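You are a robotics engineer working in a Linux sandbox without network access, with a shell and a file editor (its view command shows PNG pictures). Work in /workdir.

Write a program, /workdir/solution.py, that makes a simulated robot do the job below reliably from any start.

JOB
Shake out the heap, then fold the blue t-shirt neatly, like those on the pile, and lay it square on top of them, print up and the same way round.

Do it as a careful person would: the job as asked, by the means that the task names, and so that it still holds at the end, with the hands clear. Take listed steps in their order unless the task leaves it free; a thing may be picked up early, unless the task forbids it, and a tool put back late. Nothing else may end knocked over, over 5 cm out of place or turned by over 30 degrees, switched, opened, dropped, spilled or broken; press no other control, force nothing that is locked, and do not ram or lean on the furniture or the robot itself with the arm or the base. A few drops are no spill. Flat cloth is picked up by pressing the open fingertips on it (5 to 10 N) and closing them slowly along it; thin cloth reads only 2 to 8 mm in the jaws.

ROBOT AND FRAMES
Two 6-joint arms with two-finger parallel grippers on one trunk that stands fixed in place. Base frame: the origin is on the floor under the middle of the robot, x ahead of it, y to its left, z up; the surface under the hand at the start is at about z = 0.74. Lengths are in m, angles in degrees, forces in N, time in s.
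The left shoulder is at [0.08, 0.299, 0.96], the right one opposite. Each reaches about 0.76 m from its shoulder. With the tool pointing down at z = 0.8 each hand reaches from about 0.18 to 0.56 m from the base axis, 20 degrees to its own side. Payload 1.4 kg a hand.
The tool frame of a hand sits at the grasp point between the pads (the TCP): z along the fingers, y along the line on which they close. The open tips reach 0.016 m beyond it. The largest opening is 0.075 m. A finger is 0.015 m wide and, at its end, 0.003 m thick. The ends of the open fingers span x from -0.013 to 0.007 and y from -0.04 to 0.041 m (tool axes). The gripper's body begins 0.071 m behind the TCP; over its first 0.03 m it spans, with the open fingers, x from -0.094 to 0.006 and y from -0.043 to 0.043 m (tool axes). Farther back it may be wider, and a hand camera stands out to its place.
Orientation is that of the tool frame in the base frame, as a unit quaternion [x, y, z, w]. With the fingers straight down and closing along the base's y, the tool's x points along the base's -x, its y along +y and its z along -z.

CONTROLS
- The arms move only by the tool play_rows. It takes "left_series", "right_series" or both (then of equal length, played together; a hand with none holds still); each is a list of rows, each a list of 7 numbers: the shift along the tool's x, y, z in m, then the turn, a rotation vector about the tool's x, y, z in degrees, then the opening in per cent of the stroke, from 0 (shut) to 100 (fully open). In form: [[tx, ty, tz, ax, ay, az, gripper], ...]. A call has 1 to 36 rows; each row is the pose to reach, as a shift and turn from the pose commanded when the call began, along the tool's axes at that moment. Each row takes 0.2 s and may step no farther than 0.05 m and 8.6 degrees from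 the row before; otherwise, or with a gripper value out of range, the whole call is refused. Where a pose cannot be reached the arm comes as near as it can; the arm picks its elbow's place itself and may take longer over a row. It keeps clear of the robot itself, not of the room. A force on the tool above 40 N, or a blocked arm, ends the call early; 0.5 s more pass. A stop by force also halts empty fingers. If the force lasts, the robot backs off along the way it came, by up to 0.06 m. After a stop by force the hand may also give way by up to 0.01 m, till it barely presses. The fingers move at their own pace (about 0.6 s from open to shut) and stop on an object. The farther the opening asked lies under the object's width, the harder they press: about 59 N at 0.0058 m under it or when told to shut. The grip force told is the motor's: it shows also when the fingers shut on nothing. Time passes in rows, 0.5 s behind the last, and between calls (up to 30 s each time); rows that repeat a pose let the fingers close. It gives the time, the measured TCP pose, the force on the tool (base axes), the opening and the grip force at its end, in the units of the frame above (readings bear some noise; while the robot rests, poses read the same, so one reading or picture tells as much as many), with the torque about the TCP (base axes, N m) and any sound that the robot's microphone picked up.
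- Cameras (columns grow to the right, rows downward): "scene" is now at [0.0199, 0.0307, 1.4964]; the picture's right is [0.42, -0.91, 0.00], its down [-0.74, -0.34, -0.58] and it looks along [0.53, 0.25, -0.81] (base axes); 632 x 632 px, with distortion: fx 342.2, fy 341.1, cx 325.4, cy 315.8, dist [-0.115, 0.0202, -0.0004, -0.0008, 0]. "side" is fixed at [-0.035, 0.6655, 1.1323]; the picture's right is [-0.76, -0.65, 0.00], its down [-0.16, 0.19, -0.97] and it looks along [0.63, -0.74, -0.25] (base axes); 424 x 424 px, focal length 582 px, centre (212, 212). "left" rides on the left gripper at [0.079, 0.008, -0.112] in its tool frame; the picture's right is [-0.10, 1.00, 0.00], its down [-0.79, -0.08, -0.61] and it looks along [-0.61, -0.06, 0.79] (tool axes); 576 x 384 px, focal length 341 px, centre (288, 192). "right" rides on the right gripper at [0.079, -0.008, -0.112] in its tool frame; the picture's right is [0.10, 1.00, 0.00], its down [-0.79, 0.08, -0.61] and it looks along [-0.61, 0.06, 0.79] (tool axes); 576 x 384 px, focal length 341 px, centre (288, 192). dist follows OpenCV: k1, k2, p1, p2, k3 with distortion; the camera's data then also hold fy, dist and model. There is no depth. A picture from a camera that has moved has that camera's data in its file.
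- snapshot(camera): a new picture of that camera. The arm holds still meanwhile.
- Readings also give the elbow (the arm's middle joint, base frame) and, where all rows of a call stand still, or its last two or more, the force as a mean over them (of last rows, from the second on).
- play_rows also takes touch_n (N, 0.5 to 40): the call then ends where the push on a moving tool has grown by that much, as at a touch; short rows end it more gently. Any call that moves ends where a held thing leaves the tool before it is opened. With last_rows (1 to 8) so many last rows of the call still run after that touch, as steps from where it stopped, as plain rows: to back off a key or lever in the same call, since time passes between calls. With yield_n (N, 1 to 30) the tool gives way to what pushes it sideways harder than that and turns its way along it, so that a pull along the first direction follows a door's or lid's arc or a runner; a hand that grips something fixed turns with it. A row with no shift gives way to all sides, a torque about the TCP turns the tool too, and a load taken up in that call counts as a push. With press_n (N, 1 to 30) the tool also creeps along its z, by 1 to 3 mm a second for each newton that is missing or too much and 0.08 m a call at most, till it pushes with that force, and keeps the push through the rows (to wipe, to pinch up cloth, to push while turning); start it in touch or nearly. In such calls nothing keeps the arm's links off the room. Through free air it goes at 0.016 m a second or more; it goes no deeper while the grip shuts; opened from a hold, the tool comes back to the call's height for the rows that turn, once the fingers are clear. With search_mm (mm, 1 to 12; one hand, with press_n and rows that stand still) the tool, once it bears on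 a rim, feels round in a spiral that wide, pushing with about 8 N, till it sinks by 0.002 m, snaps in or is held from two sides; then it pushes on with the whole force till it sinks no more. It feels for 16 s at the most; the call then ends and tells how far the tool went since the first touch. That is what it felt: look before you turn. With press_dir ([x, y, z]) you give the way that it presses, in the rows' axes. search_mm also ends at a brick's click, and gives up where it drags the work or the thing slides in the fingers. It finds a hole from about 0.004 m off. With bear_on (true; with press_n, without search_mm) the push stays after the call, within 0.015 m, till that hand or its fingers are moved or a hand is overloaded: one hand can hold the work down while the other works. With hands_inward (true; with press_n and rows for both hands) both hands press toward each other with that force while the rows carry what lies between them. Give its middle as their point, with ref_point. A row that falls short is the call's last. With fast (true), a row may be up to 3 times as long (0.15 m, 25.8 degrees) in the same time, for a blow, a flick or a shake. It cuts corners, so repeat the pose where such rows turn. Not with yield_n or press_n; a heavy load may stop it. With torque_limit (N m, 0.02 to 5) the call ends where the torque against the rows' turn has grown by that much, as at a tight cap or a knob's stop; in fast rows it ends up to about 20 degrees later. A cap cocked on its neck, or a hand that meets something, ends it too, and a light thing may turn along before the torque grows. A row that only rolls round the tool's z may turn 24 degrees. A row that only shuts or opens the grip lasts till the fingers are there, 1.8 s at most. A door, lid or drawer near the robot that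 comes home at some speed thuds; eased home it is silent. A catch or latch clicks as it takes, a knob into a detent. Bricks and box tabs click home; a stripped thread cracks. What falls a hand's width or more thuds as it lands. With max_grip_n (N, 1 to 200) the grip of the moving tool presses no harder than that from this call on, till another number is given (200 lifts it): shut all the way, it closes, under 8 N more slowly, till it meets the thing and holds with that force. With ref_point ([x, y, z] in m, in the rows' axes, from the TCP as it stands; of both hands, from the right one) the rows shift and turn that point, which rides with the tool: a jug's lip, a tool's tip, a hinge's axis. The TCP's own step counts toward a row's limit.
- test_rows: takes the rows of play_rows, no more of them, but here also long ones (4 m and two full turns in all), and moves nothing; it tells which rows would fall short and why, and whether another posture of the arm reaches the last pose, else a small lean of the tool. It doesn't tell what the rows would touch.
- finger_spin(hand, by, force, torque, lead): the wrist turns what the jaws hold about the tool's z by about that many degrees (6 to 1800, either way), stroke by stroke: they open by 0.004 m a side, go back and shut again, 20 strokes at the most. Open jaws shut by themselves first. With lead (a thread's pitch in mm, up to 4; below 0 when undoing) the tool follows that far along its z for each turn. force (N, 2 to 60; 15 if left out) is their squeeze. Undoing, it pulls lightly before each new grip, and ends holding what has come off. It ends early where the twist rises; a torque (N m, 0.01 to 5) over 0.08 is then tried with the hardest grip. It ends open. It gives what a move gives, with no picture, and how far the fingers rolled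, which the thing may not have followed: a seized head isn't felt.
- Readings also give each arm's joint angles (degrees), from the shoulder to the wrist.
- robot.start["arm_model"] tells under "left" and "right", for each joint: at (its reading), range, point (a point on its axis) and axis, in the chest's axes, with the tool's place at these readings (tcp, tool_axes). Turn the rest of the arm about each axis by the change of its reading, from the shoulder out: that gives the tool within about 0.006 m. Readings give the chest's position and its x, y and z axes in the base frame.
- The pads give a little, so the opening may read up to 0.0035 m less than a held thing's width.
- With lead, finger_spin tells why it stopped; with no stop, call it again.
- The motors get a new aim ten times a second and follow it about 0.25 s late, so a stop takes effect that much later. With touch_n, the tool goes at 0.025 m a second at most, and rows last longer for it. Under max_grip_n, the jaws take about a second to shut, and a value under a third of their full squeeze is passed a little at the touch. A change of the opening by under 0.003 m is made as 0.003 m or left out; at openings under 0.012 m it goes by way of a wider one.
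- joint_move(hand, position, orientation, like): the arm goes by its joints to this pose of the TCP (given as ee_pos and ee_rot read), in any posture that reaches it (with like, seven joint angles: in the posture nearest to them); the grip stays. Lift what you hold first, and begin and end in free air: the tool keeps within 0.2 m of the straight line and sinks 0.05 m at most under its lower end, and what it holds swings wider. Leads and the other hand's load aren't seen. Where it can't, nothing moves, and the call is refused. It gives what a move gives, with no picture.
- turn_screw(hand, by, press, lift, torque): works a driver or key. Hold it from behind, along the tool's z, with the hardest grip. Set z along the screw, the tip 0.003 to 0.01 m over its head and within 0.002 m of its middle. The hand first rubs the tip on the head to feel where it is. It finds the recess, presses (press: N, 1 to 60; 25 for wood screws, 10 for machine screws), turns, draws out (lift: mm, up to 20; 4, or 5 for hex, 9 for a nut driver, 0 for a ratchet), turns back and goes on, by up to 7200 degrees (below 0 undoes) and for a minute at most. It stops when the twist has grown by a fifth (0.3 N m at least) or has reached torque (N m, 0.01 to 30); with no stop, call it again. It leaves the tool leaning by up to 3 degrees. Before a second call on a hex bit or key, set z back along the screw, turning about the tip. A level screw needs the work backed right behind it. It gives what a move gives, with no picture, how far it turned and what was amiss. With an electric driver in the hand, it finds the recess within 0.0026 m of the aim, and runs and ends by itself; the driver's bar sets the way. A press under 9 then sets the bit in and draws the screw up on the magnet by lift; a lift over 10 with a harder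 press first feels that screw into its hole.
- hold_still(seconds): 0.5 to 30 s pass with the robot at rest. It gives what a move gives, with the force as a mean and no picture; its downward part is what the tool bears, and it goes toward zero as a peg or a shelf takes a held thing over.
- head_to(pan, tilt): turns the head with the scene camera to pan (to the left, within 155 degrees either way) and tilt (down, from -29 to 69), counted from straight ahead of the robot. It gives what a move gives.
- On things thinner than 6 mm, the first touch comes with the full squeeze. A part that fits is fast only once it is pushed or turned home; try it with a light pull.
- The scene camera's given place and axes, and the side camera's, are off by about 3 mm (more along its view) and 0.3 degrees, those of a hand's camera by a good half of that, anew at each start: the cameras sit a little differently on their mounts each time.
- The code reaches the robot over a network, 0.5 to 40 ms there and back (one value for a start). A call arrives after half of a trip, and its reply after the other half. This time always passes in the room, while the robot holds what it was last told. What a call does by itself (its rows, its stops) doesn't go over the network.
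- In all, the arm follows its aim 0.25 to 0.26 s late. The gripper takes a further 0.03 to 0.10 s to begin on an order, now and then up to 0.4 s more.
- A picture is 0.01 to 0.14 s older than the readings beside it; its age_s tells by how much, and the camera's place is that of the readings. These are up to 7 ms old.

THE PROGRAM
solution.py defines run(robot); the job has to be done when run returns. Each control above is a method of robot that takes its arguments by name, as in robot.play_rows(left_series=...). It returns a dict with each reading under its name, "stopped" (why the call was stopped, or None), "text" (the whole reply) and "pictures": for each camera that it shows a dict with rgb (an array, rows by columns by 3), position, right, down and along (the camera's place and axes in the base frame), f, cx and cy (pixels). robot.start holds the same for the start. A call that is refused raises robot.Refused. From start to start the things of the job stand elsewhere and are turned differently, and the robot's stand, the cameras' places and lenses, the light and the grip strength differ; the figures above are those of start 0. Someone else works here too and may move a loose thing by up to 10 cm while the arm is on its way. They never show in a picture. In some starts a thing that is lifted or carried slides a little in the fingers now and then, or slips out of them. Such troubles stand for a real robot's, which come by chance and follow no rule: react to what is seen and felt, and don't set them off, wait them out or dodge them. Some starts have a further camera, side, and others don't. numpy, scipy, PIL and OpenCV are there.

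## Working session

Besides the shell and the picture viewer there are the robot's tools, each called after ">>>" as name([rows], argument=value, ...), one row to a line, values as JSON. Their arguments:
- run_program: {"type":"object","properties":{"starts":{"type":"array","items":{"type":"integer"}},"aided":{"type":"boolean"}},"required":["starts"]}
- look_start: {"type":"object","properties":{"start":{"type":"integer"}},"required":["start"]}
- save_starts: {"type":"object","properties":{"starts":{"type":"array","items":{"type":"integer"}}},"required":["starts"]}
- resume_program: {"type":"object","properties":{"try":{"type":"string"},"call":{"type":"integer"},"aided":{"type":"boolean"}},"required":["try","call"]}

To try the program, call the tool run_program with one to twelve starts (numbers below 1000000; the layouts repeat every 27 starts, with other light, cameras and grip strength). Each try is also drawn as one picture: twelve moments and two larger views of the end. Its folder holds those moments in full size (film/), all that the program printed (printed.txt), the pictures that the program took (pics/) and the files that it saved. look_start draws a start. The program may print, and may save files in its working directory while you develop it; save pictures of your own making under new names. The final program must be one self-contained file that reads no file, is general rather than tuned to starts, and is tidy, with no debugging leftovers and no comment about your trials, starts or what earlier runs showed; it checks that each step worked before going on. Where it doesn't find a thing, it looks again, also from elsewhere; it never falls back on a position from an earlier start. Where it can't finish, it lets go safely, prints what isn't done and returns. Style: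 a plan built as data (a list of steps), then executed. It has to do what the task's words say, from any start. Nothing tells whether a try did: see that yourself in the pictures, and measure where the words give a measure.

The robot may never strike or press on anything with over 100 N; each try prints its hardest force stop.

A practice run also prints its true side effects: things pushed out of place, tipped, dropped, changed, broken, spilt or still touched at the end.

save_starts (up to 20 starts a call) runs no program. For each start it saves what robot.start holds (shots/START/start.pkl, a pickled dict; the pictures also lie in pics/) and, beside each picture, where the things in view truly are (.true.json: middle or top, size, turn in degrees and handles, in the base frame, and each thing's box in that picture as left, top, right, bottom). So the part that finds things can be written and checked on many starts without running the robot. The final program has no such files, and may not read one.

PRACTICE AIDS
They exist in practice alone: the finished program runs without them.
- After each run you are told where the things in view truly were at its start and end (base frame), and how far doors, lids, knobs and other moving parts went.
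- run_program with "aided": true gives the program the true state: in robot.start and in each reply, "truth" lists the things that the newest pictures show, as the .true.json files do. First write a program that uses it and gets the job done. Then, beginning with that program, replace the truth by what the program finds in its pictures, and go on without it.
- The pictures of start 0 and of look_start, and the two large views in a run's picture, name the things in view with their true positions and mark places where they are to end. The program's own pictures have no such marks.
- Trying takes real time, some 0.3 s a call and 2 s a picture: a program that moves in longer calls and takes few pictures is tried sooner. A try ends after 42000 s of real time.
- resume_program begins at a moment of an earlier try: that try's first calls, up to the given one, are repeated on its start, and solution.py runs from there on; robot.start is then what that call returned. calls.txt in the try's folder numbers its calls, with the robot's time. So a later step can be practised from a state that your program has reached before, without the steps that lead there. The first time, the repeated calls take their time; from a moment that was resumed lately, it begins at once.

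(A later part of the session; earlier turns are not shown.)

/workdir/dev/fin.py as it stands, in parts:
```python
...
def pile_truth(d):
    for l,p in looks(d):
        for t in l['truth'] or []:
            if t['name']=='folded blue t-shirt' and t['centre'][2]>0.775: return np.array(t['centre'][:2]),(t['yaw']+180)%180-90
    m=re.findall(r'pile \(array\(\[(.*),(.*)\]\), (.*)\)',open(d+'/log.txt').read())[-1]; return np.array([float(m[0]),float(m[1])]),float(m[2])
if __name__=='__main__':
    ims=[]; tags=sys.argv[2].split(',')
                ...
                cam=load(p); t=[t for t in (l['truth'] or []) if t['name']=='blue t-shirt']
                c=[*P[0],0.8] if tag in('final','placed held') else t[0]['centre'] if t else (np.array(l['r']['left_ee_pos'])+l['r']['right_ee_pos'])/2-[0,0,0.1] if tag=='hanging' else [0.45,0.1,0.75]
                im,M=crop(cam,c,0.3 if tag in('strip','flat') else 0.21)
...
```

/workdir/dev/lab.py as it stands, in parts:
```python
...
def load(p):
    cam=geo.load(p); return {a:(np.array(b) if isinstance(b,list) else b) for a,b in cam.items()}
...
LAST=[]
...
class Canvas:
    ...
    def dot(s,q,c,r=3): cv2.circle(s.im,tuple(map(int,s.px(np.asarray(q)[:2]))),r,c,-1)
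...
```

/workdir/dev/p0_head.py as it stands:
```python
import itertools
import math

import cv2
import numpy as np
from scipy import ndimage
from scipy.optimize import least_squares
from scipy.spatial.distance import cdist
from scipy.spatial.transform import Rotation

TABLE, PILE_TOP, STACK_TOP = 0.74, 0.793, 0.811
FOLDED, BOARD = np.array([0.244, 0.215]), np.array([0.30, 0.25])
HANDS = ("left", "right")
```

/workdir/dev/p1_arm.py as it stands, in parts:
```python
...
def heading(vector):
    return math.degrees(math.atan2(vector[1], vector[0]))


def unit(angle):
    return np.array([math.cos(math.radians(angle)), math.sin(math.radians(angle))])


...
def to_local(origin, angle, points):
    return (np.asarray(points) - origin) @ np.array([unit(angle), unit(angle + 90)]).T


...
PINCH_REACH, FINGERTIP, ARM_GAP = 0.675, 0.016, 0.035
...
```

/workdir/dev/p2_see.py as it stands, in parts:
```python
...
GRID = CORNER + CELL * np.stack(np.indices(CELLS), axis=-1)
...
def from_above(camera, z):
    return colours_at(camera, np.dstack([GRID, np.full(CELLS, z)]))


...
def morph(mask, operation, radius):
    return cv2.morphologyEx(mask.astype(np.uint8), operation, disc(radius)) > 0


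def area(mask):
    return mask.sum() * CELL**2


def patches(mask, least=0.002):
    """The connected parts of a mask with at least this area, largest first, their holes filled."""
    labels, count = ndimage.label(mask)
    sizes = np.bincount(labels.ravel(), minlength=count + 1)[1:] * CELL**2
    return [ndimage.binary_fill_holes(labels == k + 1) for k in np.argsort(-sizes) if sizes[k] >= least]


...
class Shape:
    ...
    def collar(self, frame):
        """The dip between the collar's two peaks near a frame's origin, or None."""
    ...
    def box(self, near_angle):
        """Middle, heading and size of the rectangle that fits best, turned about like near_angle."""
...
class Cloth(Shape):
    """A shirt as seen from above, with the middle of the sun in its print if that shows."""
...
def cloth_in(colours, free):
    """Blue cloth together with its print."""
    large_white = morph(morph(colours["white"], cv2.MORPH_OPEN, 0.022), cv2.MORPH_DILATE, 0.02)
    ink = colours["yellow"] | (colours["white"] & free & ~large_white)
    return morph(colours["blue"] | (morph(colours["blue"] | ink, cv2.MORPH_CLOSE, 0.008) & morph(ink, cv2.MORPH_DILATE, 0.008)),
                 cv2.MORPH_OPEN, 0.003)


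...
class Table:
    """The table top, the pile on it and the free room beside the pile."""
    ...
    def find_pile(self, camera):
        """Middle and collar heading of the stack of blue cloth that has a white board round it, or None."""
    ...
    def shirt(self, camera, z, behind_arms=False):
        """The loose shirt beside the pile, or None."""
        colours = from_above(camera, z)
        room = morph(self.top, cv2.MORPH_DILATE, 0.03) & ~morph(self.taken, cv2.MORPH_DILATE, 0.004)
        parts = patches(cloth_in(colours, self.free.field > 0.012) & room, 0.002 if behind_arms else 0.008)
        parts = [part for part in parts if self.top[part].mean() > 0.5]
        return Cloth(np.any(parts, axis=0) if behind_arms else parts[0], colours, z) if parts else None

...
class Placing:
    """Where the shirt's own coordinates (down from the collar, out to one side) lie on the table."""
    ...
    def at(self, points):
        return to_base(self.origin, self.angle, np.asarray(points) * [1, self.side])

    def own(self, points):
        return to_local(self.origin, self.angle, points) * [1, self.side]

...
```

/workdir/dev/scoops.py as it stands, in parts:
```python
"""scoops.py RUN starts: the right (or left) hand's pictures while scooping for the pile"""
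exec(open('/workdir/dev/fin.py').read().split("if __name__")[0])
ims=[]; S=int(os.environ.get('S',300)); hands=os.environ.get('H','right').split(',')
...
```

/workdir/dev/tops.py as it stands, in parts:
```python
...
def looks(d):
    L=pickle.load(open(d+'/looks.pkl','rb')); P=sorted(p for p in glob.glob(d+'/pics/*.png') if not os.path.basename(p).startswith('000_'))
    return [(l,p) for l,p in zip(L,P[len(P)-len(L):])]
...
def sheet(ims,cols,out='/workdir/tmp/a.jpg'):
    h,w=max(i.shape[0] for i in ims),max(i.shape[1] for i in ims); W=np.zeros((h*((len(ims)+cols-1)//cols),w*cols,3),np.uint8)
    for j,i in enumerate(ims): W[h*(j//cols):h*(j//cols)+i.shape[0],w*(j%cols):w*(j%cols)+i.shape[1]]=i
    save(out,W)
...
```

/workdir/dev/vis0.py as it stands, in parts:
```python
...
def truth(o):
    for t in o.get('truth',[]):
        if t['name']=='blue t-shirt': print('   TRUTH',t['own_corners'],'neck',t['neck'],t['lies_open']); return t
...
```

View /workdir/tmp/a.jpg

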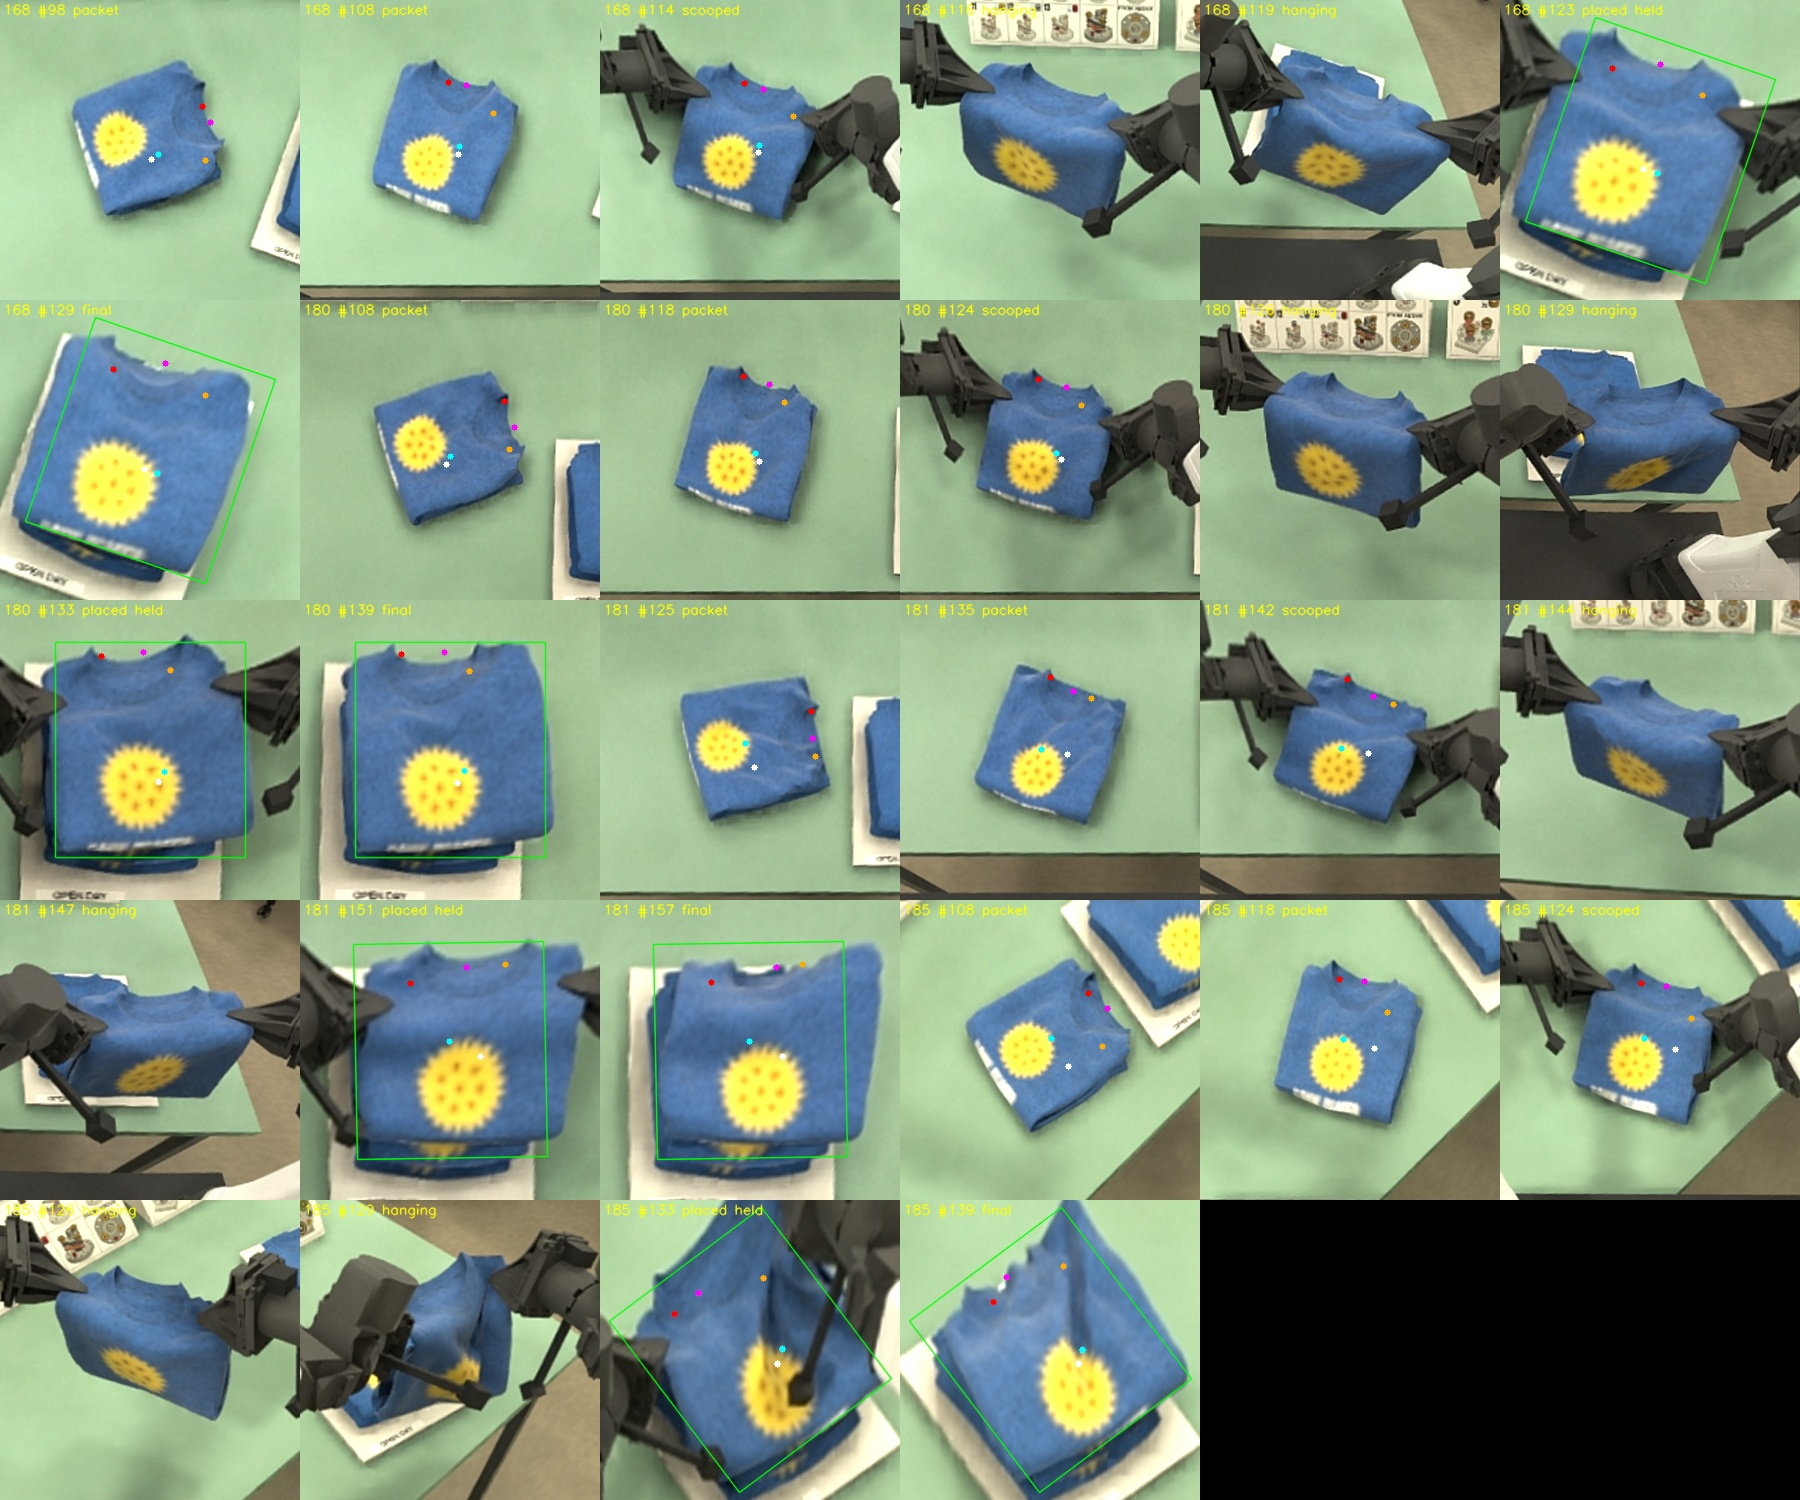

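```bash
cd /workdir && cat > tmp/pk.py <<'E'
exec(open('/workdir/dev/lab.py').read())
import glob
for d in sorted(glob.glob('runs/035_*')+glob.glob('runs/028_*')+glob.glob('runs/027_*')):
    T=None
    try: LL=looks(d)
    except Exception as e: continue
    for l,p in LL:
        if not p.endswith('scene.png') and not p.endswith('scene.jpg'): continue
        if l['tag']=='survey':
            try: T=Table(load(p))
            except Exception as e: T=None
        if l['tag']=='packet' and T:
            cam=load(p); t=[t for t in (l['truth'] or []) if t['name']=='blue t-shirt']
            if not t: continue
            t=t[0]; out=f"{d[5:]} #{l['n']}"
            for name in ('old','new'):
                if name=='old': s=T.shirt(cam,TABLE+0.012)
                else:
                    lo,hi=T.shirt(cam,TABLE+0.005),T.shirt(cam,TABLE+0.024)
                    s=Cloth(lo.mask&hi.mask,from_above(cam,TABLE+0.024),TABLE+0.012)
                if s.sun is None: out+=' nosun'; continue
                m,a,size=s.box(heading(s.points.mean(0)-s.sun)); P=Placing(m,a)
                c=P.own(np.array(t['corners'])[:,:2])
                out+=f" | {name} size {(size*1000).round()} fill {s.area/size.prod():.2f} out {1000*(np.abs(P.own(s.outline))-size/2).max():.0f} sun {(P.own(s.sun)*1000).round()} {s.sun_area:.4f} truemid {(c.mean(0)*1000).round()}"
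            print(out,'neck',(P.own(np.array(t['neck'])[:2])*1000).round(), t.get('size'))
E
python3 tmp/pk.py; python3 - <<'E'
import pickle
L=pickle.load(open('/workdir/runs/035_start180/looks.pkl','rb'))
for t in L[-1]['truth']: print(t)
E
```

```text
027_start112 #83 | old size [235. 225.] fill 0.92 out 8 sun [-55.  18.] 0.0053 truemid [-3. -0.] | new size [229. 213.] fill 0.92 out 8 sun [-54.  14.] 0.0052 truemid [-2.  2.] neck [115.  -6.] None
027_start112 #95 | old size [229. 223.] fill 0.93 out 5 sun [-49.  15.] 0.0053 truemid [-6.  6.] | new size [219. 216.] fill 0.93 out 6 sun [-52.  14.] 0.0052 truemid [-3.  8.] neck [114.  -1.] None
028_start135 #117 | old size [236. 218.] fill 0.94 out 6 sun [-51.   8.] 0.0061 truemid [-4. -3.] | new size [231. 207.] fill 0.94 out 5 sun [-51.   4.] 0.0059 truemid [-2. -1.] neck [108. -17.] None
028_start135 #130 | old size [250. 211.] fill 0.90 out 4 sun [-45.   8.] 0.0058 truemid [-8.  2.] | new size [238. 206.] fill 0.90 out 3 sun [-48.   6.] 0.0056 truemid [-4.  4.] neck [103. -20.] None
028_start137 #128 | old size [230. 232.] fill 0.96 out 1 sun [-51.  13.] 0.0059 truemid [0. 5.] | new size [225. 220.] fill 0.96 out 1 sun [-51.   8.] 0.0057 truemid [3. 8.] neck [106.   4.] None
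028_start137 #141 | old size [233. 225.] fill 0.95 out 5 sun [-50.  10.] 0.0058 truemid [1. 4.] | new size [224. 218.] fill 0.95 out 3 sun [-53.   9.] 0.0056 truemid [4. 7.] neck [107.   2.] None
028_start139 #171 | old size [235. 222.] fill 0.95 out 6 sun [-55.  10.] 0.0051 truemid [2. 0.] | new size [231. 209.] fill 0.95 out 4 sun [-54.   6.] 0.0050 truemid [3. 3.] neck [114.   3.] None
028_start139 #184 | old size [241. 215.] fill 0.94 out 2 sun [-54.   8.] 0.0051 truemid [-1. -1.] | new size [230. 209.] fill 0.94 out 2 sun [-57.   6.] 0.0050 truemid [2. 1.] neck [109.   4.] None
028_start141 #154 | old size [230. 232.] fill 0.94 out 2 sun [-58.  27.] 0.0062 truemid [ 1. -2.] | new size [226. 219.] fill 0.94 out 1 sun [-57.  21.] 0.0060 truemid [2. 1.] neck [109.   8.] None
028_start142 #90 | old size [237. 232.] fill 0.96 out 3 sun [-61.  13.] 0.0057 truemid [ 3. -2.] | new size [233. 219.] fill 0.95 out 4 sun [-61.   7.] 0.0055 truemid [5. 2.] neck [106.  -7.] None
028_start142 #103 | old size [239. 225.] fill 0.96 out 2 sun [-58.  11.] 0.0056 truemid [-0. -1.] | new size [228. 218.] fill 0.96 out 2 sun [-61.   9.] 0.0054 truemid [2. 1.] neck [105.  -9.] None
028_start143 #117 | old size [241. 228.] fill 0.96 out 4 sun [-71.  11.] 0.0051 truemid [ 5. -1.] | new size [236. 214.] fill 0.96 out 3 sun [-70.   5.] 0.0050 truemid [7. 2.] neck [ 49. -10.] None
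028_start143 #130 | old size [246. 221.] fill 0.95 out 4 sun [-72.   8.] 0.0054 truemid [ 4. -2.] | new size [235. 213.] fill 0.95 out 4 sun [-74.   5.] 0.0053 truemid [7. 0.] neck [ 50. -11.] None
028_start151 #137 | old size [235. 222.] fill 0.96 out 6 sun [-58.   0.] 0.0055 truemid [ 2. -1.] | new size [229. 209.] fill 0.97 out 6 sun [-58.  -4.] 0.0053 truemid [5. 1.] neck [107.  -0.] None
028_start151 #150 | old size [242. 215.] fill 0.95 out 2 sun [-59.  -6.] 0.0059 truemid [-3. -3.] | new size [230. 208.] fill 0.95 out 2 sun [-62.  -8.] 0.0057 truemid [ 0. -1.] neck [102.   1.] None
028_start158 #99 | old size [229. 241.] fill 0.92 out 4 sun [-56.  17.] 0.0054 truemid [ 3. -1.] | new size [224. 228.] fill 0.92 out 3 sun [-56.  12.] 0.0052 truemid [5. 2.] neck [ 59. -13.] None
035_start164 #138 | old size [234. 222.] fill 0.95 out 8 sun [-56.  15.] 0.0056 truemid [-2.  1.] | new size [229. 210.] fill 0.95 out 7 sun [-55.  11.] 0.0054 truemid [-0.  4.] neck [110.  -1.] None
035_start164 #148 | old size [240. 220.] fill 0.93 out 7 sun [-52.  14.] 0.0056 truemid [-4.  3.] | new size [230. 214.] fill 0.93 out 6 sun [-55.  12.] 0.0054 truemid [-1.  5.] neck [110.  -5.] None
035_start168 #98 | old size [239. 228.] fill 0.93 out 4 sun [-50.  17.] 0.0059 truemid [ -4. -15.] | new size [234. 215.] fill 0.94 out 5 sun [-49.  13.] 0.0057 truemid [ -1. -12.] neck [117.  -4.] None
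035_start168 #108 | old size [244. 224.] fill 0.92 out 5 sun [-46.  16.] 0.0061 truemid [-13. -10.] | new size [233. 217.] fill 0.93 out 4 sun [-49.  13.] 0.0059 truemid [-9. -8.] neck [111.  -1.] None
035_start174 #126 | old size [230. 239.] fill 0.94 out 6 sun [-54.  22.] 0.0061 truemid [ -7. -10.] | new size [224. 227.] fill 0.94 out 6 sun [-54.  17.] 0.0059 truemid [-5. -7.] neck [105.   2.] None
035_start175 #124 | old size [235. 237.] fill 0.95 out 5 sun [-59.  18.] 0.0055 truemid [ 4. -2.] | new size [230. 224.] fill 0.95 out 5 sun [-59.  13.] 0.0053 truemid [6. 1.] neck [114.   3.] None
035_start175 #134 | old size [239. 231.] fill 0.94 out 4 sun [-60.  15.] 0.0054 truemid [ 2. -4.] | new size [229. 222.] fill 0.94 out 5 sun [-62.  12.] 0.0052 truemid [ 5. -2.] neck [113.   2.] None
035_start177 #111 | old size [235. 246.] fill 0.94 out 2 sun [-52.   3.] 0.0063 truemid [ 4. -6.] | new size [230. 233.] fill 0.95 out 2 sun [-52.  -1.] 0.0061 truemid [ 6. -2.] neck [116.  12.] None
035_start179 #148 | old size [233. 227.] fill 0.95 out 4 sun [-54.  11.] 0.0055 truemid [1. 3.] | new size [228. 216.] fill 0.95 out 4 sun [-54.   7.] 0.0054 truemid [3. 6.] neck [111.   2.] None
035_start179 #158 | old size [235. 222.] fill 0.95 out 5 sun [-51.   9.] 0.0057 truemid [3. 3.] | new size [225. 216.] fill 0.95 out 5 sun [-54.   7.] 0.0056 truemid [5. 5.] neck [112.  -1.] None
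035_start180 #108 | old size [236. 225.] fill 0.94 out 3 sun [-53.  21.] 0.0061 truemid [ 3. -3.] | new size [233. 211.] fill 0.93 out 4 sun [-52.  17.] 0.0059 truemid [ 5. -1.] neck [119.  -3.] None
035_start180 #118 | old size [240. 216.] fill 0.94 out 6 sun [-49.  17.] 0.0060 truemid [-0. -6.] | new size [230. 209.] fill 0.94 out 5 sun [-52.  15.] 0.0058 truemid [ 2. -4.] neck [117.  -7.] None
035_start181 #125 | old size [233. 228.] fill 0.95 out 7 sun [-56.  10.] 0.0057 truemid [ 1. -1.] | new size [229. 215.] fill 0.95 out 7 sun [-56.   6.] 0.0055 truemid [2. 2.] neck [105.  -7.] None
035_start181 #135 | old size [232. 219.] fill 0.96 out 4 sun [-52.   8.] 0.0059 truemid [2. 4.] | new size [222. 213.] fill 0.96 out 5 sun [-55.   7.] 0.0057 truemid [4. 6.] neck [107.  -1.] None
035_start185 #108 | old size [250. 238.] fill 0.93 out 4 sun [-46.  13.] 0.0064 truemid [-9. -9.] | new size [244. 225.] fill 0.93 out 3 sun [-46.   8.] 0.0063 truemid [-7. -6.] neck [120.  10.] None
035_start185 #118 | old size [250. 229.] fill 0.94 out 5 sun [-44.  12.] 0.0065 truemid [-13.  -6.] | new size [239. 221.] fill 0.94 out 4 sun [-47.  10.] 0.0063 truemid [-10.  -4.] neck [118.   8.] None
035_start187 #109 | old size [244. 238.] fill 0.94 out 5 sun [-46.  22.] 0.0060 truemid [-8. -4.] | new size [239. 225.] fill 0.94 out 5 sun [-46.  18.] 0.0058 truemid [-6. -1.] neck [116.  21.] None
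{'name': 'blue t-shirt', 'centre': [0.392, -0.286, 0.809], 'corners': [[0.304, -0.405, 0.804], [0.502, -0.368, 0.832], [0.499, -0.174, 0.789], [0.281, -0.19, 0.815]], 'top_z': 0.838, 'own_corners': [[0.506, -0.229, 0.795], [0.487, -0.306, 0.808], [0.373, -0.3, 0.798], [0.36, -0.292, 0.814]], 'lies_open': 0.28, 'neck': [0.508, -0.277, 0.795]}
{'name': 'folded blue t-shirt', 'centre': [0.397, -0.284, 0.783], 'size': [0.215, 0.244, 0.021], 'yaw': -90.0, 'tilt': 0, 'foot_top_z': [0.773, 0.793]}
{'name': 'folded blue t-shirt', 'centre': [0.391, -0.278, 0.762], 'size': [0.215, 0.244, 0.021], 'yaw': -93.0, 'tilt': 0, 'foot_top_z': [0.752, 0.773]}
{'name': 'shirt board', 'centre': [0.387, -0.283, 0.746], 'size': [0.25, 0.3, 0.012], 'yaw': -91.0, 'tilt': 0, 'foot_top_z': [0.74, 0.752]}
```

```bash
cd /workdir && cat dev/fin.py | head -30; cat > tmp/tips.py <<'E'
exec(open('/workdir/dev/fin.py').read().split("if __name__")[0])
import glob
SIDE={'left':1,'right':-1}
def tip_of(r,h): 
    R=Rotation.from_quat(r[h+'_ee_rot']); return r[h+'_ee_pos']+R.apply([0,0,FINGERTIP]), heading(R.apply([0,0,1]))
def fingertip(cam,z,near,angle):
    col=from_above(cam,z); cloth=cloth_in(col,False)
    own=to_local(near,angle,GRID)
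    finger=morph(~cloth&~col['green']&~col['white'],cv2.MORPH_OPEN,0.002)&morph(cloth,cv2.MORPH_CLOSE,0.025)&(np.linalg.norm(own+[0.025,0],axis=-1)<0.045)
    parts=patches(finger,0.00005)
    if not parts: return None
    p=GRID[parts[0]]; a=p@unit(angle)
    return p[a>a.max()-0.004].mean(0)
ims=[]
for d in sorted(glob.glob('runs/035_*')):
    LL=[(l,p) for l,p in looks(d) if 'scene' in p]
    held=[(l,p) for l,p in LL if l['tag']=='placed held']
    if not held: continue
    sc=[(l,p) for l,p in LL if l['tag']=='scooped'][-1]
    for (l,p),z in ((sc,TABLE+0.015),(held[0],PILE_TOP+0.012)):
        cam=load(p); t=[t for t in l['truth'] if t['name']=='blue t-shirt']
        c=np.mean([tip_of(l['r'],h)[0] for h in HANDS],0)
        cv=Canvas(cam,(c[0]-0.21,c[0]+0.09),(c[1]-0.15,c[1]+0.15),0.3/400,z,text=d[-3:]+l['tag'])
        for h in HANDS:
            tp,a=tip_of(l['r'],h); cv.dot(tp,(255,255,0),2); f=fingertip(cam,z,tp[:2],a)
            if f is not None: cv.dot(f,(0,255,0),2)
            print(d[-3:],l['tag'],h,'z %.3f'%tp[2],None if f is None else (to_local(tp[:2],a,f)*1000).round(), None if f is None else ((f-tp[:2])*1000).round())
        cv.truth(l); ims.append(np.clip(cv2.resize(cv.im,(400,400))*1.4,0,255).astype(np.uint8))
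sheet(ims,4)
E
python3 tmp/tips.py
```

```text
"""fin.py RUN starts : zoomed strip / hanging / final views"""
exec(open('/workdir/dev/lab.py').read())
def crop(cam,c,half=0.22,size=330):
    u=project(cam,np.array(c)); d=(np.array(c)-cam['position'])@cam['along']; r=half*cam['f']/d
    M=np.array([[size/2/r,0,size/2-u[0]*size/2/r],[0,size/2/r,size/2-u[1]*size/2/r]])
    return cv2.warpAffine(cam['rgb'],M,(size,size),flags=cv2.INTER_CUBIC),M
def pile_truth(d):
    for l,p in looks(d):
        for t in l['truth'] or []:
            if t['name']=='folded blue t-shirt' and t['centre'][2]>0.775: return np.array(t['centre'][:2]),(t['yaw']+180)%180-90
    m=re.findall(r'pile \(array\(\[(.*),(.*)\]\), (.*)\)',open(d+'/log.txt').read())[-1]; return np.array([float(m[0]),float(m[1])]),float(m[2])
if __name__=='__main__':
    ims=[]; tags=sys.argv[2].split(',')
    for s in sys.argv[3:]:
        d=f'/workdir/runs/{sys.argv[1]}_start{s}'; P=pile_truth(d)
        for tag in tags:
            for l,p in looks(d):
                if l['tag']!=tag or 'scene' not in p: continue
                cam=load(p); t=[t for t in (l['truth'] or []) if t['name']=='blue t-shirt']
                c=[*P[0],0.8] if tag in('final','placed held') else t[0]['centre'] if t else (np.array(l['r']['left_ee_pos'])+l['r']['right_ee_pos'])/2-[0,0,0.1] if tag=='hanging' else [0.45,0.1,0.75]
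                im,M=crop(cam,c,0.3 if tag in('strip','flat') else 0.21)
                im=np.clip(im*1.35,0,255).astype(np.uint8)
                px=lambda Q:(project(cam,np.array(Q))@M[:,:2].T+M[:,2]).round().astype(np.int32)
                if tag=='final':
                    R=to_base(*P,np.array([[1,1],[1,-1],[-1,-1],[-1,1]])*FOLDED/2); cv2.polylines(im,[px(np.c_[R,[0.805]*4])],True,(0,255,0),1,cv2.LINE_AA)
                if t:
                    for q,c in zip(t[0]['own_corners']+[t[0]['neck']],[(255,0,0),(255,128,0),(0,255,255),(255,255,255),(255,0,255)]): cv2.circle(im,tuple(map(int,px(q))),2,c,-1)
                cv2.putText(im,f"{s} #{l['n']} {tag}",(3,14),0,0.5,(255,255,0),1,cv2.LINE_AA); ims.append(im)
    sheet(ims,min(len(ims),6 if len(tags)!=4 else 4))Traceback (most recent call last):
  File "/workdir/tmp/tips.py", line 22, in <module>
    c=np.mean([tip_of(l['r'],h)[0] for h in HANDS],0)
               ~~~~~~^^^^^^^^^^
  File "/workdir/tmp/tips.py", line 5, in tip_of
    R=Rotation.from_quat(r[h+'_ee_rot']); return r[h+'_ee_pos']+R.apply([0,0,FINGERTIP]), heading(R.apply([0,0,1]))
                         ~^^^^^^^^^^^^^
KeyError: 'left_ee_rot'
```

View /workdir/tmp/a.jpg

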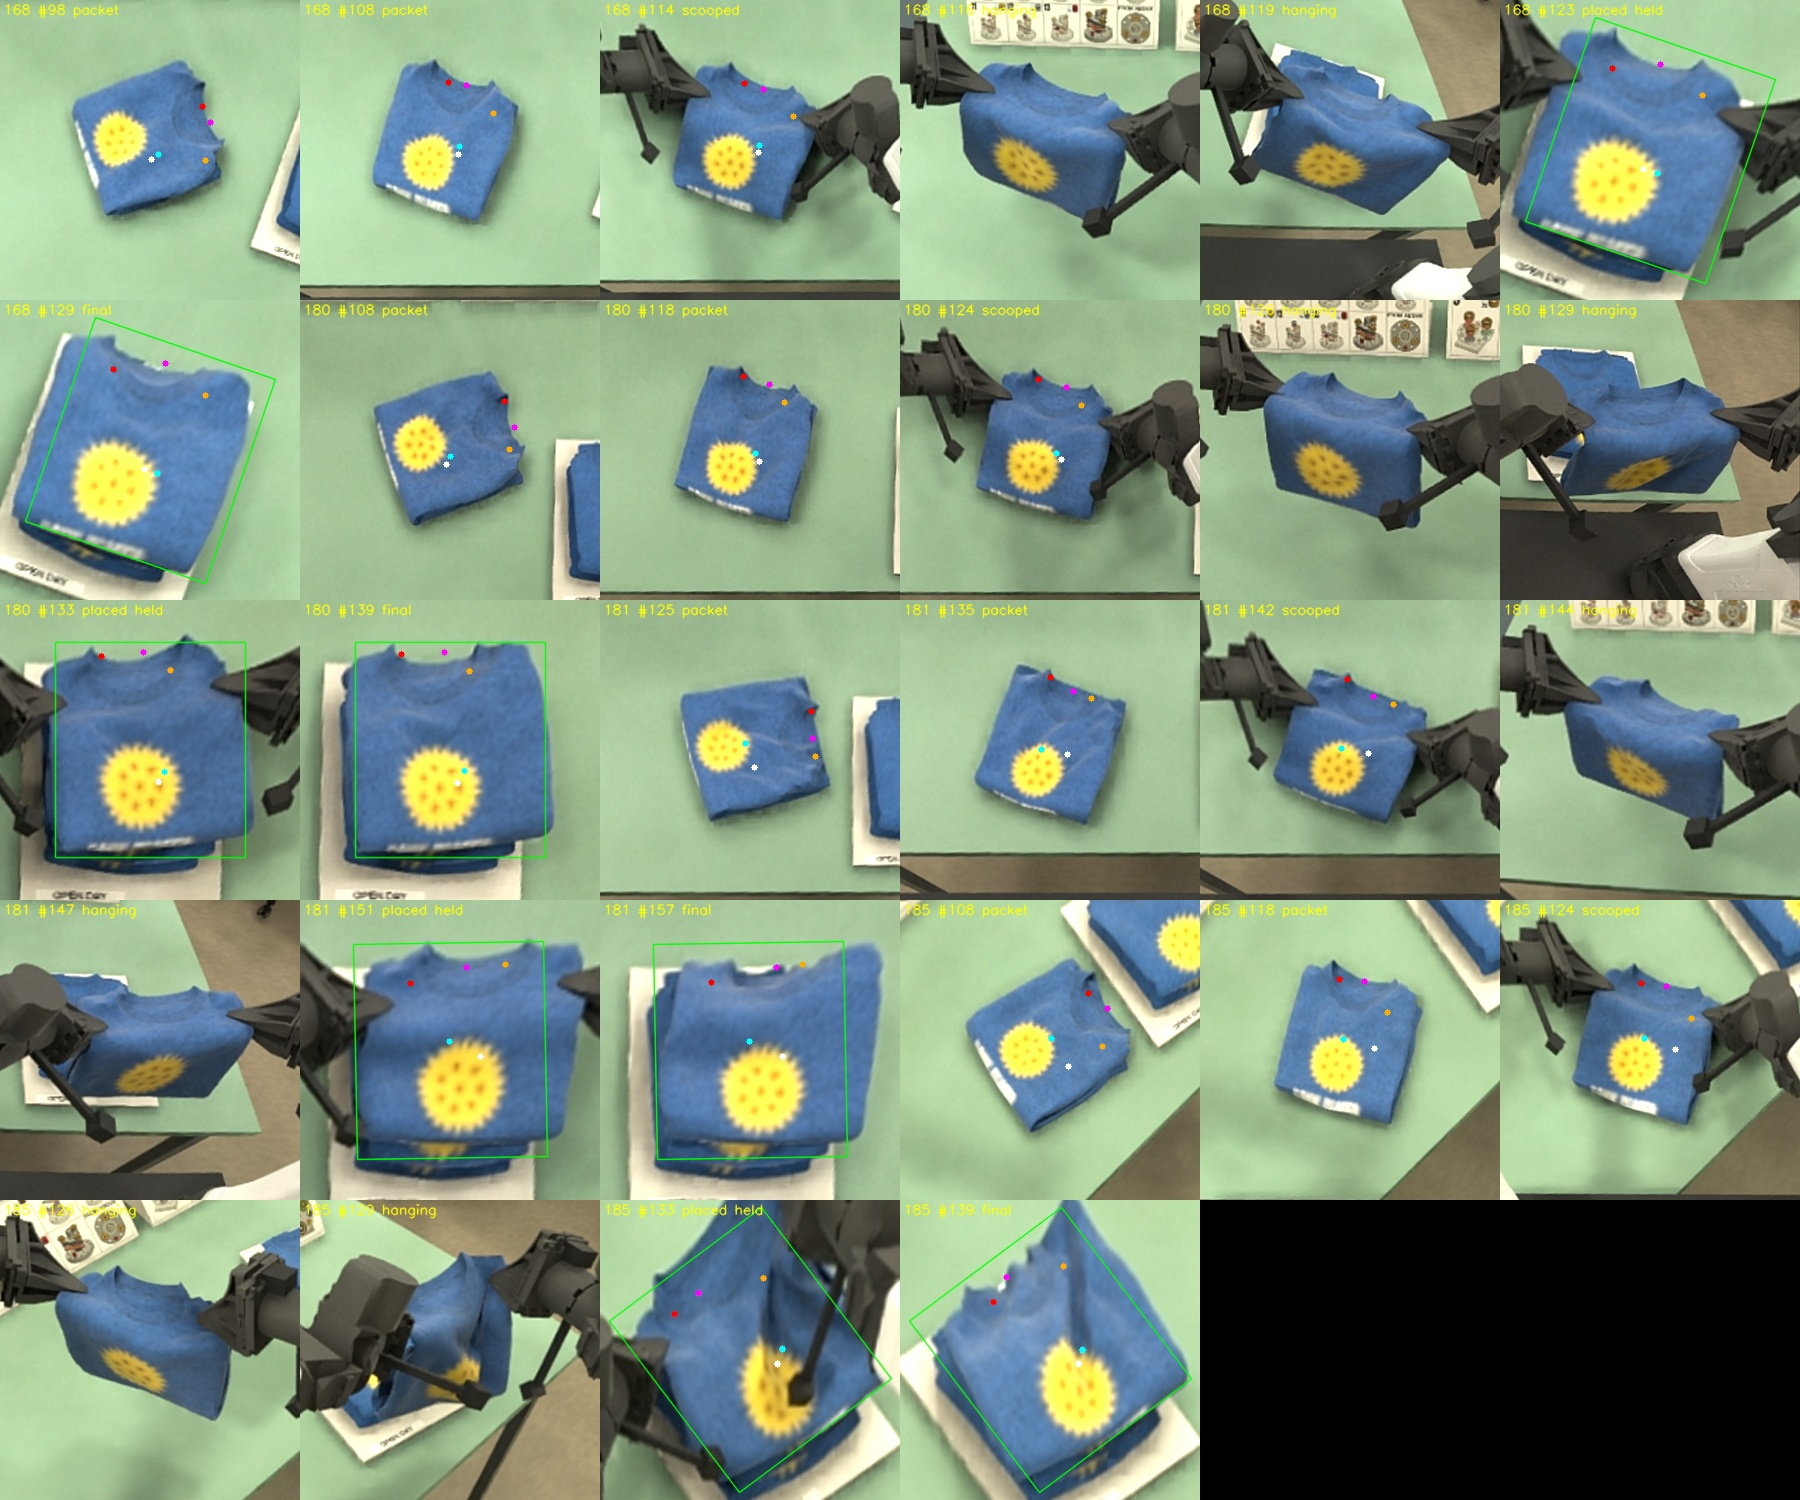

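```bash
cd /workdir && python3 - <<'E'
s=open('tmp/tips.py').read()
s=s.replace("        cam=load(p); t=","        l['r']=[m for m in pickle.load(open(d+'/moves.pkl','rb')) if m['n']<l['n']][-1]['r']\n        cam=load(p); t=")
open('tmp/tips.py','w').write(s)
E
python3 tmp/tips.py && echo ok
```

```text
164 scooped left z 0.751 [-1.  5.] [4. 2.]
164 scooped right z 0.770 [  0. -16.] [ 10. -12.]
164 placed held left z 0.818 [2. 9.] [9. 0.]
164 placed held right z 0.816 [10. -9.] [13. -3.]
168 scooped left z 0.743 [-13.   7.] [ 2. 15.]
168 scooped right z 0.769 [10. -7.] [12. -1.]
168 placed held left z 0.811 [-5. 12.] [10.  9.]
168 placed held right z 0.811 [15. -2.] [14.  6.]
175 scooped left z 0.741 [-16.   7.] [ 1. 18.]
175 scooped right z 0.769 [ 3. -9.] [ 7. -5.]
175 placed held left z 0.822 [15. 13.] [16. 12.]
175 placed held right z 0.882 None None
179 scooped left z 0.751 [-5.  5.] [3. 6.]
179 scooped right z 0.760 [-0. -9.] [ 4. -7.]
179 placed held left z 0.811 [-1. -0.] [-1.  0.]
179 placed held right z 0.812 [ -2. -10.] [ 7. -6.]
180 scooped left z 0.751 [-10.   8.] [ 3. 12.]
180 scooped right z 0.759 [ 2. -6.] [ 5. -4.]
180 placed held left z 0.817 [-11.  13.] [ 2. 17.]
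180 placed held right z 0.812 [  5. -11.] [11. -3.]
181 scooped left z 0.750 [-4.  2.] [1. 4.]
181 scooped right z 0.743 [-15. -11.] [ -7. -17.]
181 placed held left z 0.814 [11. -0.] [ 6. -8.]
181 placed held right z 0.815 [-25. -41.] [ 17. -45.]
185 scooped left z 0.758 [ 4. 10.] [10.  0.]
185 scooped right z 0.759 [  3. -12.] [ 9. -8.]
185 placed held left z 0.820 [17.  7.] [18.  2.]
185 placed held right z 0.889 None None
ok
```

View /workdir/tmp/a.jpg

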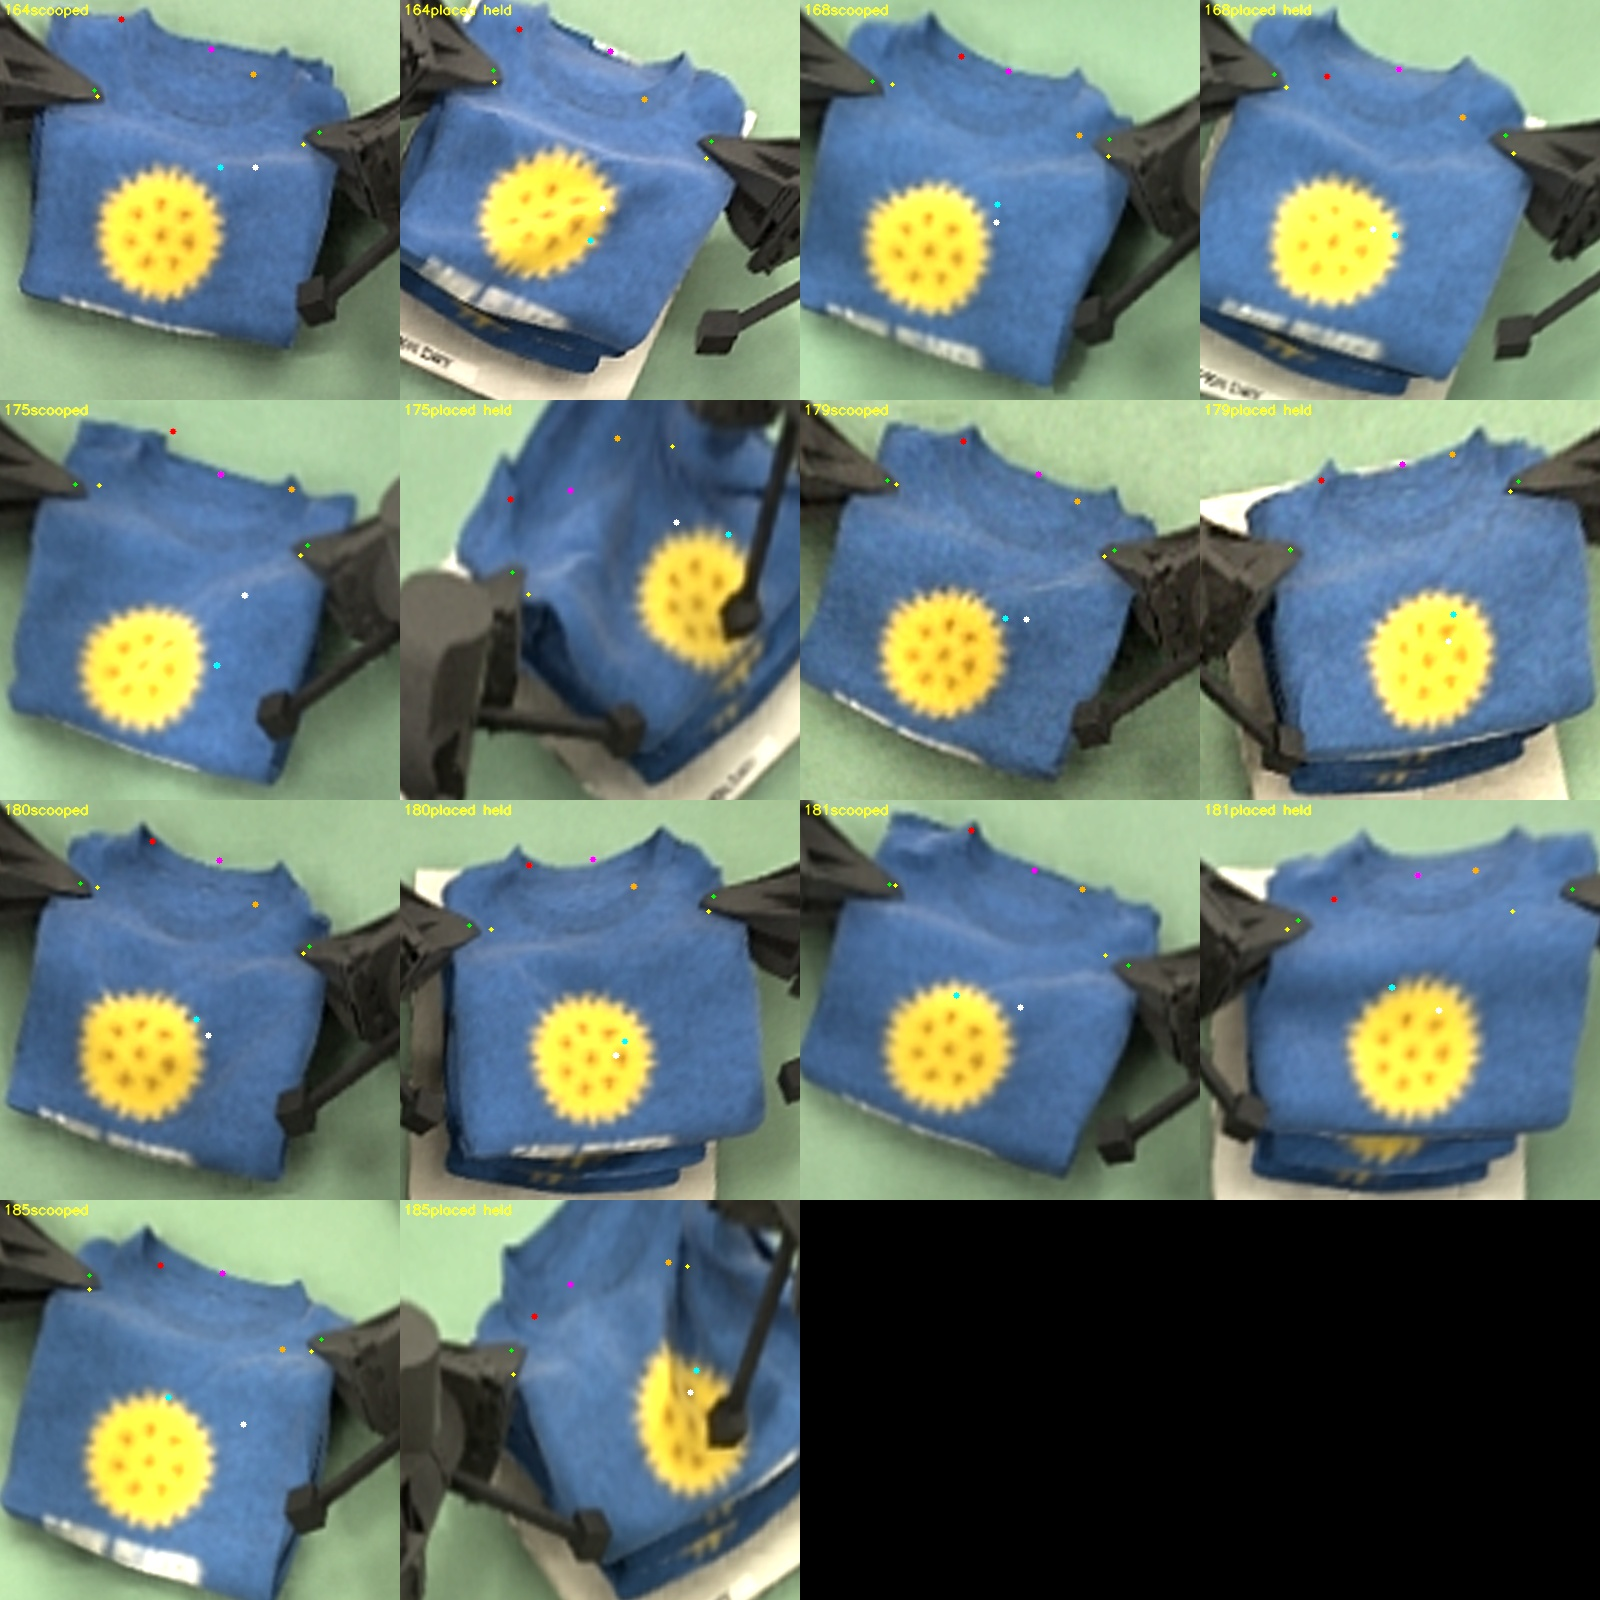

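```bash
cd /workdir && cat > tmp/suncol.py <<'E'
exec(open('/workdir/dev/fin.py').read().split("if __name__")[0])
import glob
def stack(T,cam,z):
    col=from_above(cam,z); parts=[p for p in patches(cloth_in(col,False),0.02) if area(p&T.board)>0.01]
    return Cloth(parts[0],col,z)
for d in sorted(glob.glob('runs/035_*')):
    LL=[(l,p) for l,p in looks(d) if 'scene' in p]
    held=[(l,p) for l,p in LL if l['tag']=='placed held']
    if not held: continue
    T=Table(load([p for l,p in LL if l['tag']=='survey'][-1]))
    sc=[l for l,p in LL if l['tag']=='scooped'][-1]
    l,p=[(l,p) for l,p in LL if l['n']<sc['n'] and l['tag'] in('packet','final')][-1]; cam=load(p)
    T.pile=T.find_pile(cam); P=Placing(*T.pile); PT=Placing(*pile_truth(d))
    lo,hi=T.shirt(cam,TABLE+0.005),T.shirt(cam,TABLE+0.024)
    s=Cloth(lo.mask&hi.mask,from_above(cam,TABLE+0.024),TABLE+0.012)
    m,a,size=s.box(heading(s.points.mean(0)-s.sun)); K=Placing(m,a)
    col=s.collar(Placing(K.at((size[0]/2,0)),a+180))
    t0=[t for t in l['truth'] if t['name']=='blue t-shirt'][0]
    own0=K.own(np.array(t0['corners']+[t0['neck']])[:,:2])
    print(d[-3:],'pile est-true',(PT.own(P.origin)*1000).round(),round(P.angle-PT.angle,1),'sun',(K.own(s.sun)*1000).round(),'collar',None if col is None else (K.own(col)*1000).round(),'neck',(own0[4]*1000).round())
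    for l,p in (held[0],[x for x in LL if x[0]['n']>held[0][0]['n'] and x[0]['tag']=='final'][0]):
        st=stack(T,load(p),PILE_TOP+0.024); c2=st.collar(Placing(P.at((0.115,0)),P.angle+180))
        t=[t for t in l['truth'] if t['name']=='blue t-shirt'][0]; c=np.array(sorted(P.own(np.array(t['corners'])[:,:2]).tolist())); c0=np.array(sorted(own0[:4].tolist()))
        print('    ',l['tag'],'dsun',((P.own(st.sun)-K.own(s.sun))*1000).round(),'%.4f'%st.sun_area,'dcol',None if c2 is None or col is None else ((P.own(c2)-K.own(col))*1000).round(),LAST[0],'| true dfold',((c[:2].mean(0)-c0[:2].mean(0))*1000).round(),'dneck',((P.own(np.array(t['neck'])[:2])-own0[4])*1000).round())
E
python3 tmp/suncol.py
```

```text
164 pile est-true [-3.  1.] 0.1 sun [-54.   4.] collar [103.  -2.] neck [109.   0.]
     placed held dsun [ 6. 10.] 0.0060 dcol [-23.  24.]   collar 7.9 | true dfold [ 0. 18.] dneck [-17.  14.]
     final dsun [ 3. 11.] 0.0061 dcol None   collar 3.5 | true dfold [ 1. 16.] dneck [-14.   9.]
168 pile est-true [3. 6.] 0.6 sun [-49.  13.] collar [105.   8.] neck [111.  -1.]
     placed held dsun [-5. 10.] 0.0061 dcol [-18.  16.]   collar 9.0 | true dfold [ 0. 16.] dneck [-18.  15.]
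     final dsun [-7. 10.] 0.0060 dcol [-24.  14.]   collar 4.4 | true dfold [-1. 16.] dneck [-15.  10.]
175 pile est-true [ 3. -2.] 0.4 sun [-62.  11.] collar [105.  -4.] neck [109.  -3.]
     placed held dsun [ 9. 10.] 0.0053 dcol [17. -2.]   collar 4.6 | true dfold [11. 13.] dneck [-35.  19.]
     final dsun [4. 9.] 0.0058 dcol None   collar 3.5 | true dfold [10. 12.] dneck [-14.  16.]
179 pile est-true [-4. -2.] 0.6 sun [-54.   8.] collar [107.  -4.] neck [113.  -1.]
     placed held dsun [ 2. -2.] 0.0063 dcol [-15.  -4.]   collar 8.0 | true dfold [3. 5.] dneck [-11. -11.]
     final dsun [ 0. -2.] 0.0061 dcol [-13.  -4.]   collar 6.8 | true dfold [2. 5.] dneck [ -8. -15.]
180 pile est-true [-1.  4.] 1.8 sun [-52.  15.] collar [101.  -8.] neck [117.  -7.]
     placed held dsun [10. -4.] 0.0058 dcol [-0. 16.]   collar 8.2 | true dfold [  4. -10.] dneck [-5.  8.]
     final dsun [ 7. -3.] 0.0057 dcol [-5. 20.]   collar 8.5 | true dfold [ 4. -9.] dneck [-5.  7.]
181 pile est-true [-0. -8.] -0.6 sun [-55.   7.] collar None neck [107.  -1.]
     placed held dsun [ 8. -7.] 0.0073 dcol None   collar 7.0 | true dfold [14. -4.] dneck [-13. -10.]
     final dsun [ 4. -8.] 0.0066 dcol None   collar 5.3 | true dfold [14. -4.] dneck [-14. -21.]
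185 pile est-true [  4. -10.] -1.7 sun [-47.  10.] collar [109.   4.] neck [118.   8.]
     placed held dsun [-13.  11.] 0.0048 dcol [ 18. -16.]   collar 4.7 | true dfold [ 7. 17.] dneck [-35.  13.]
     final dsun [-15.   6.] 0.0056 dcol [ -9. -56.]   collar 11.2 | true dfold [ 6. 15.] dneck [-25.  -4.]
```

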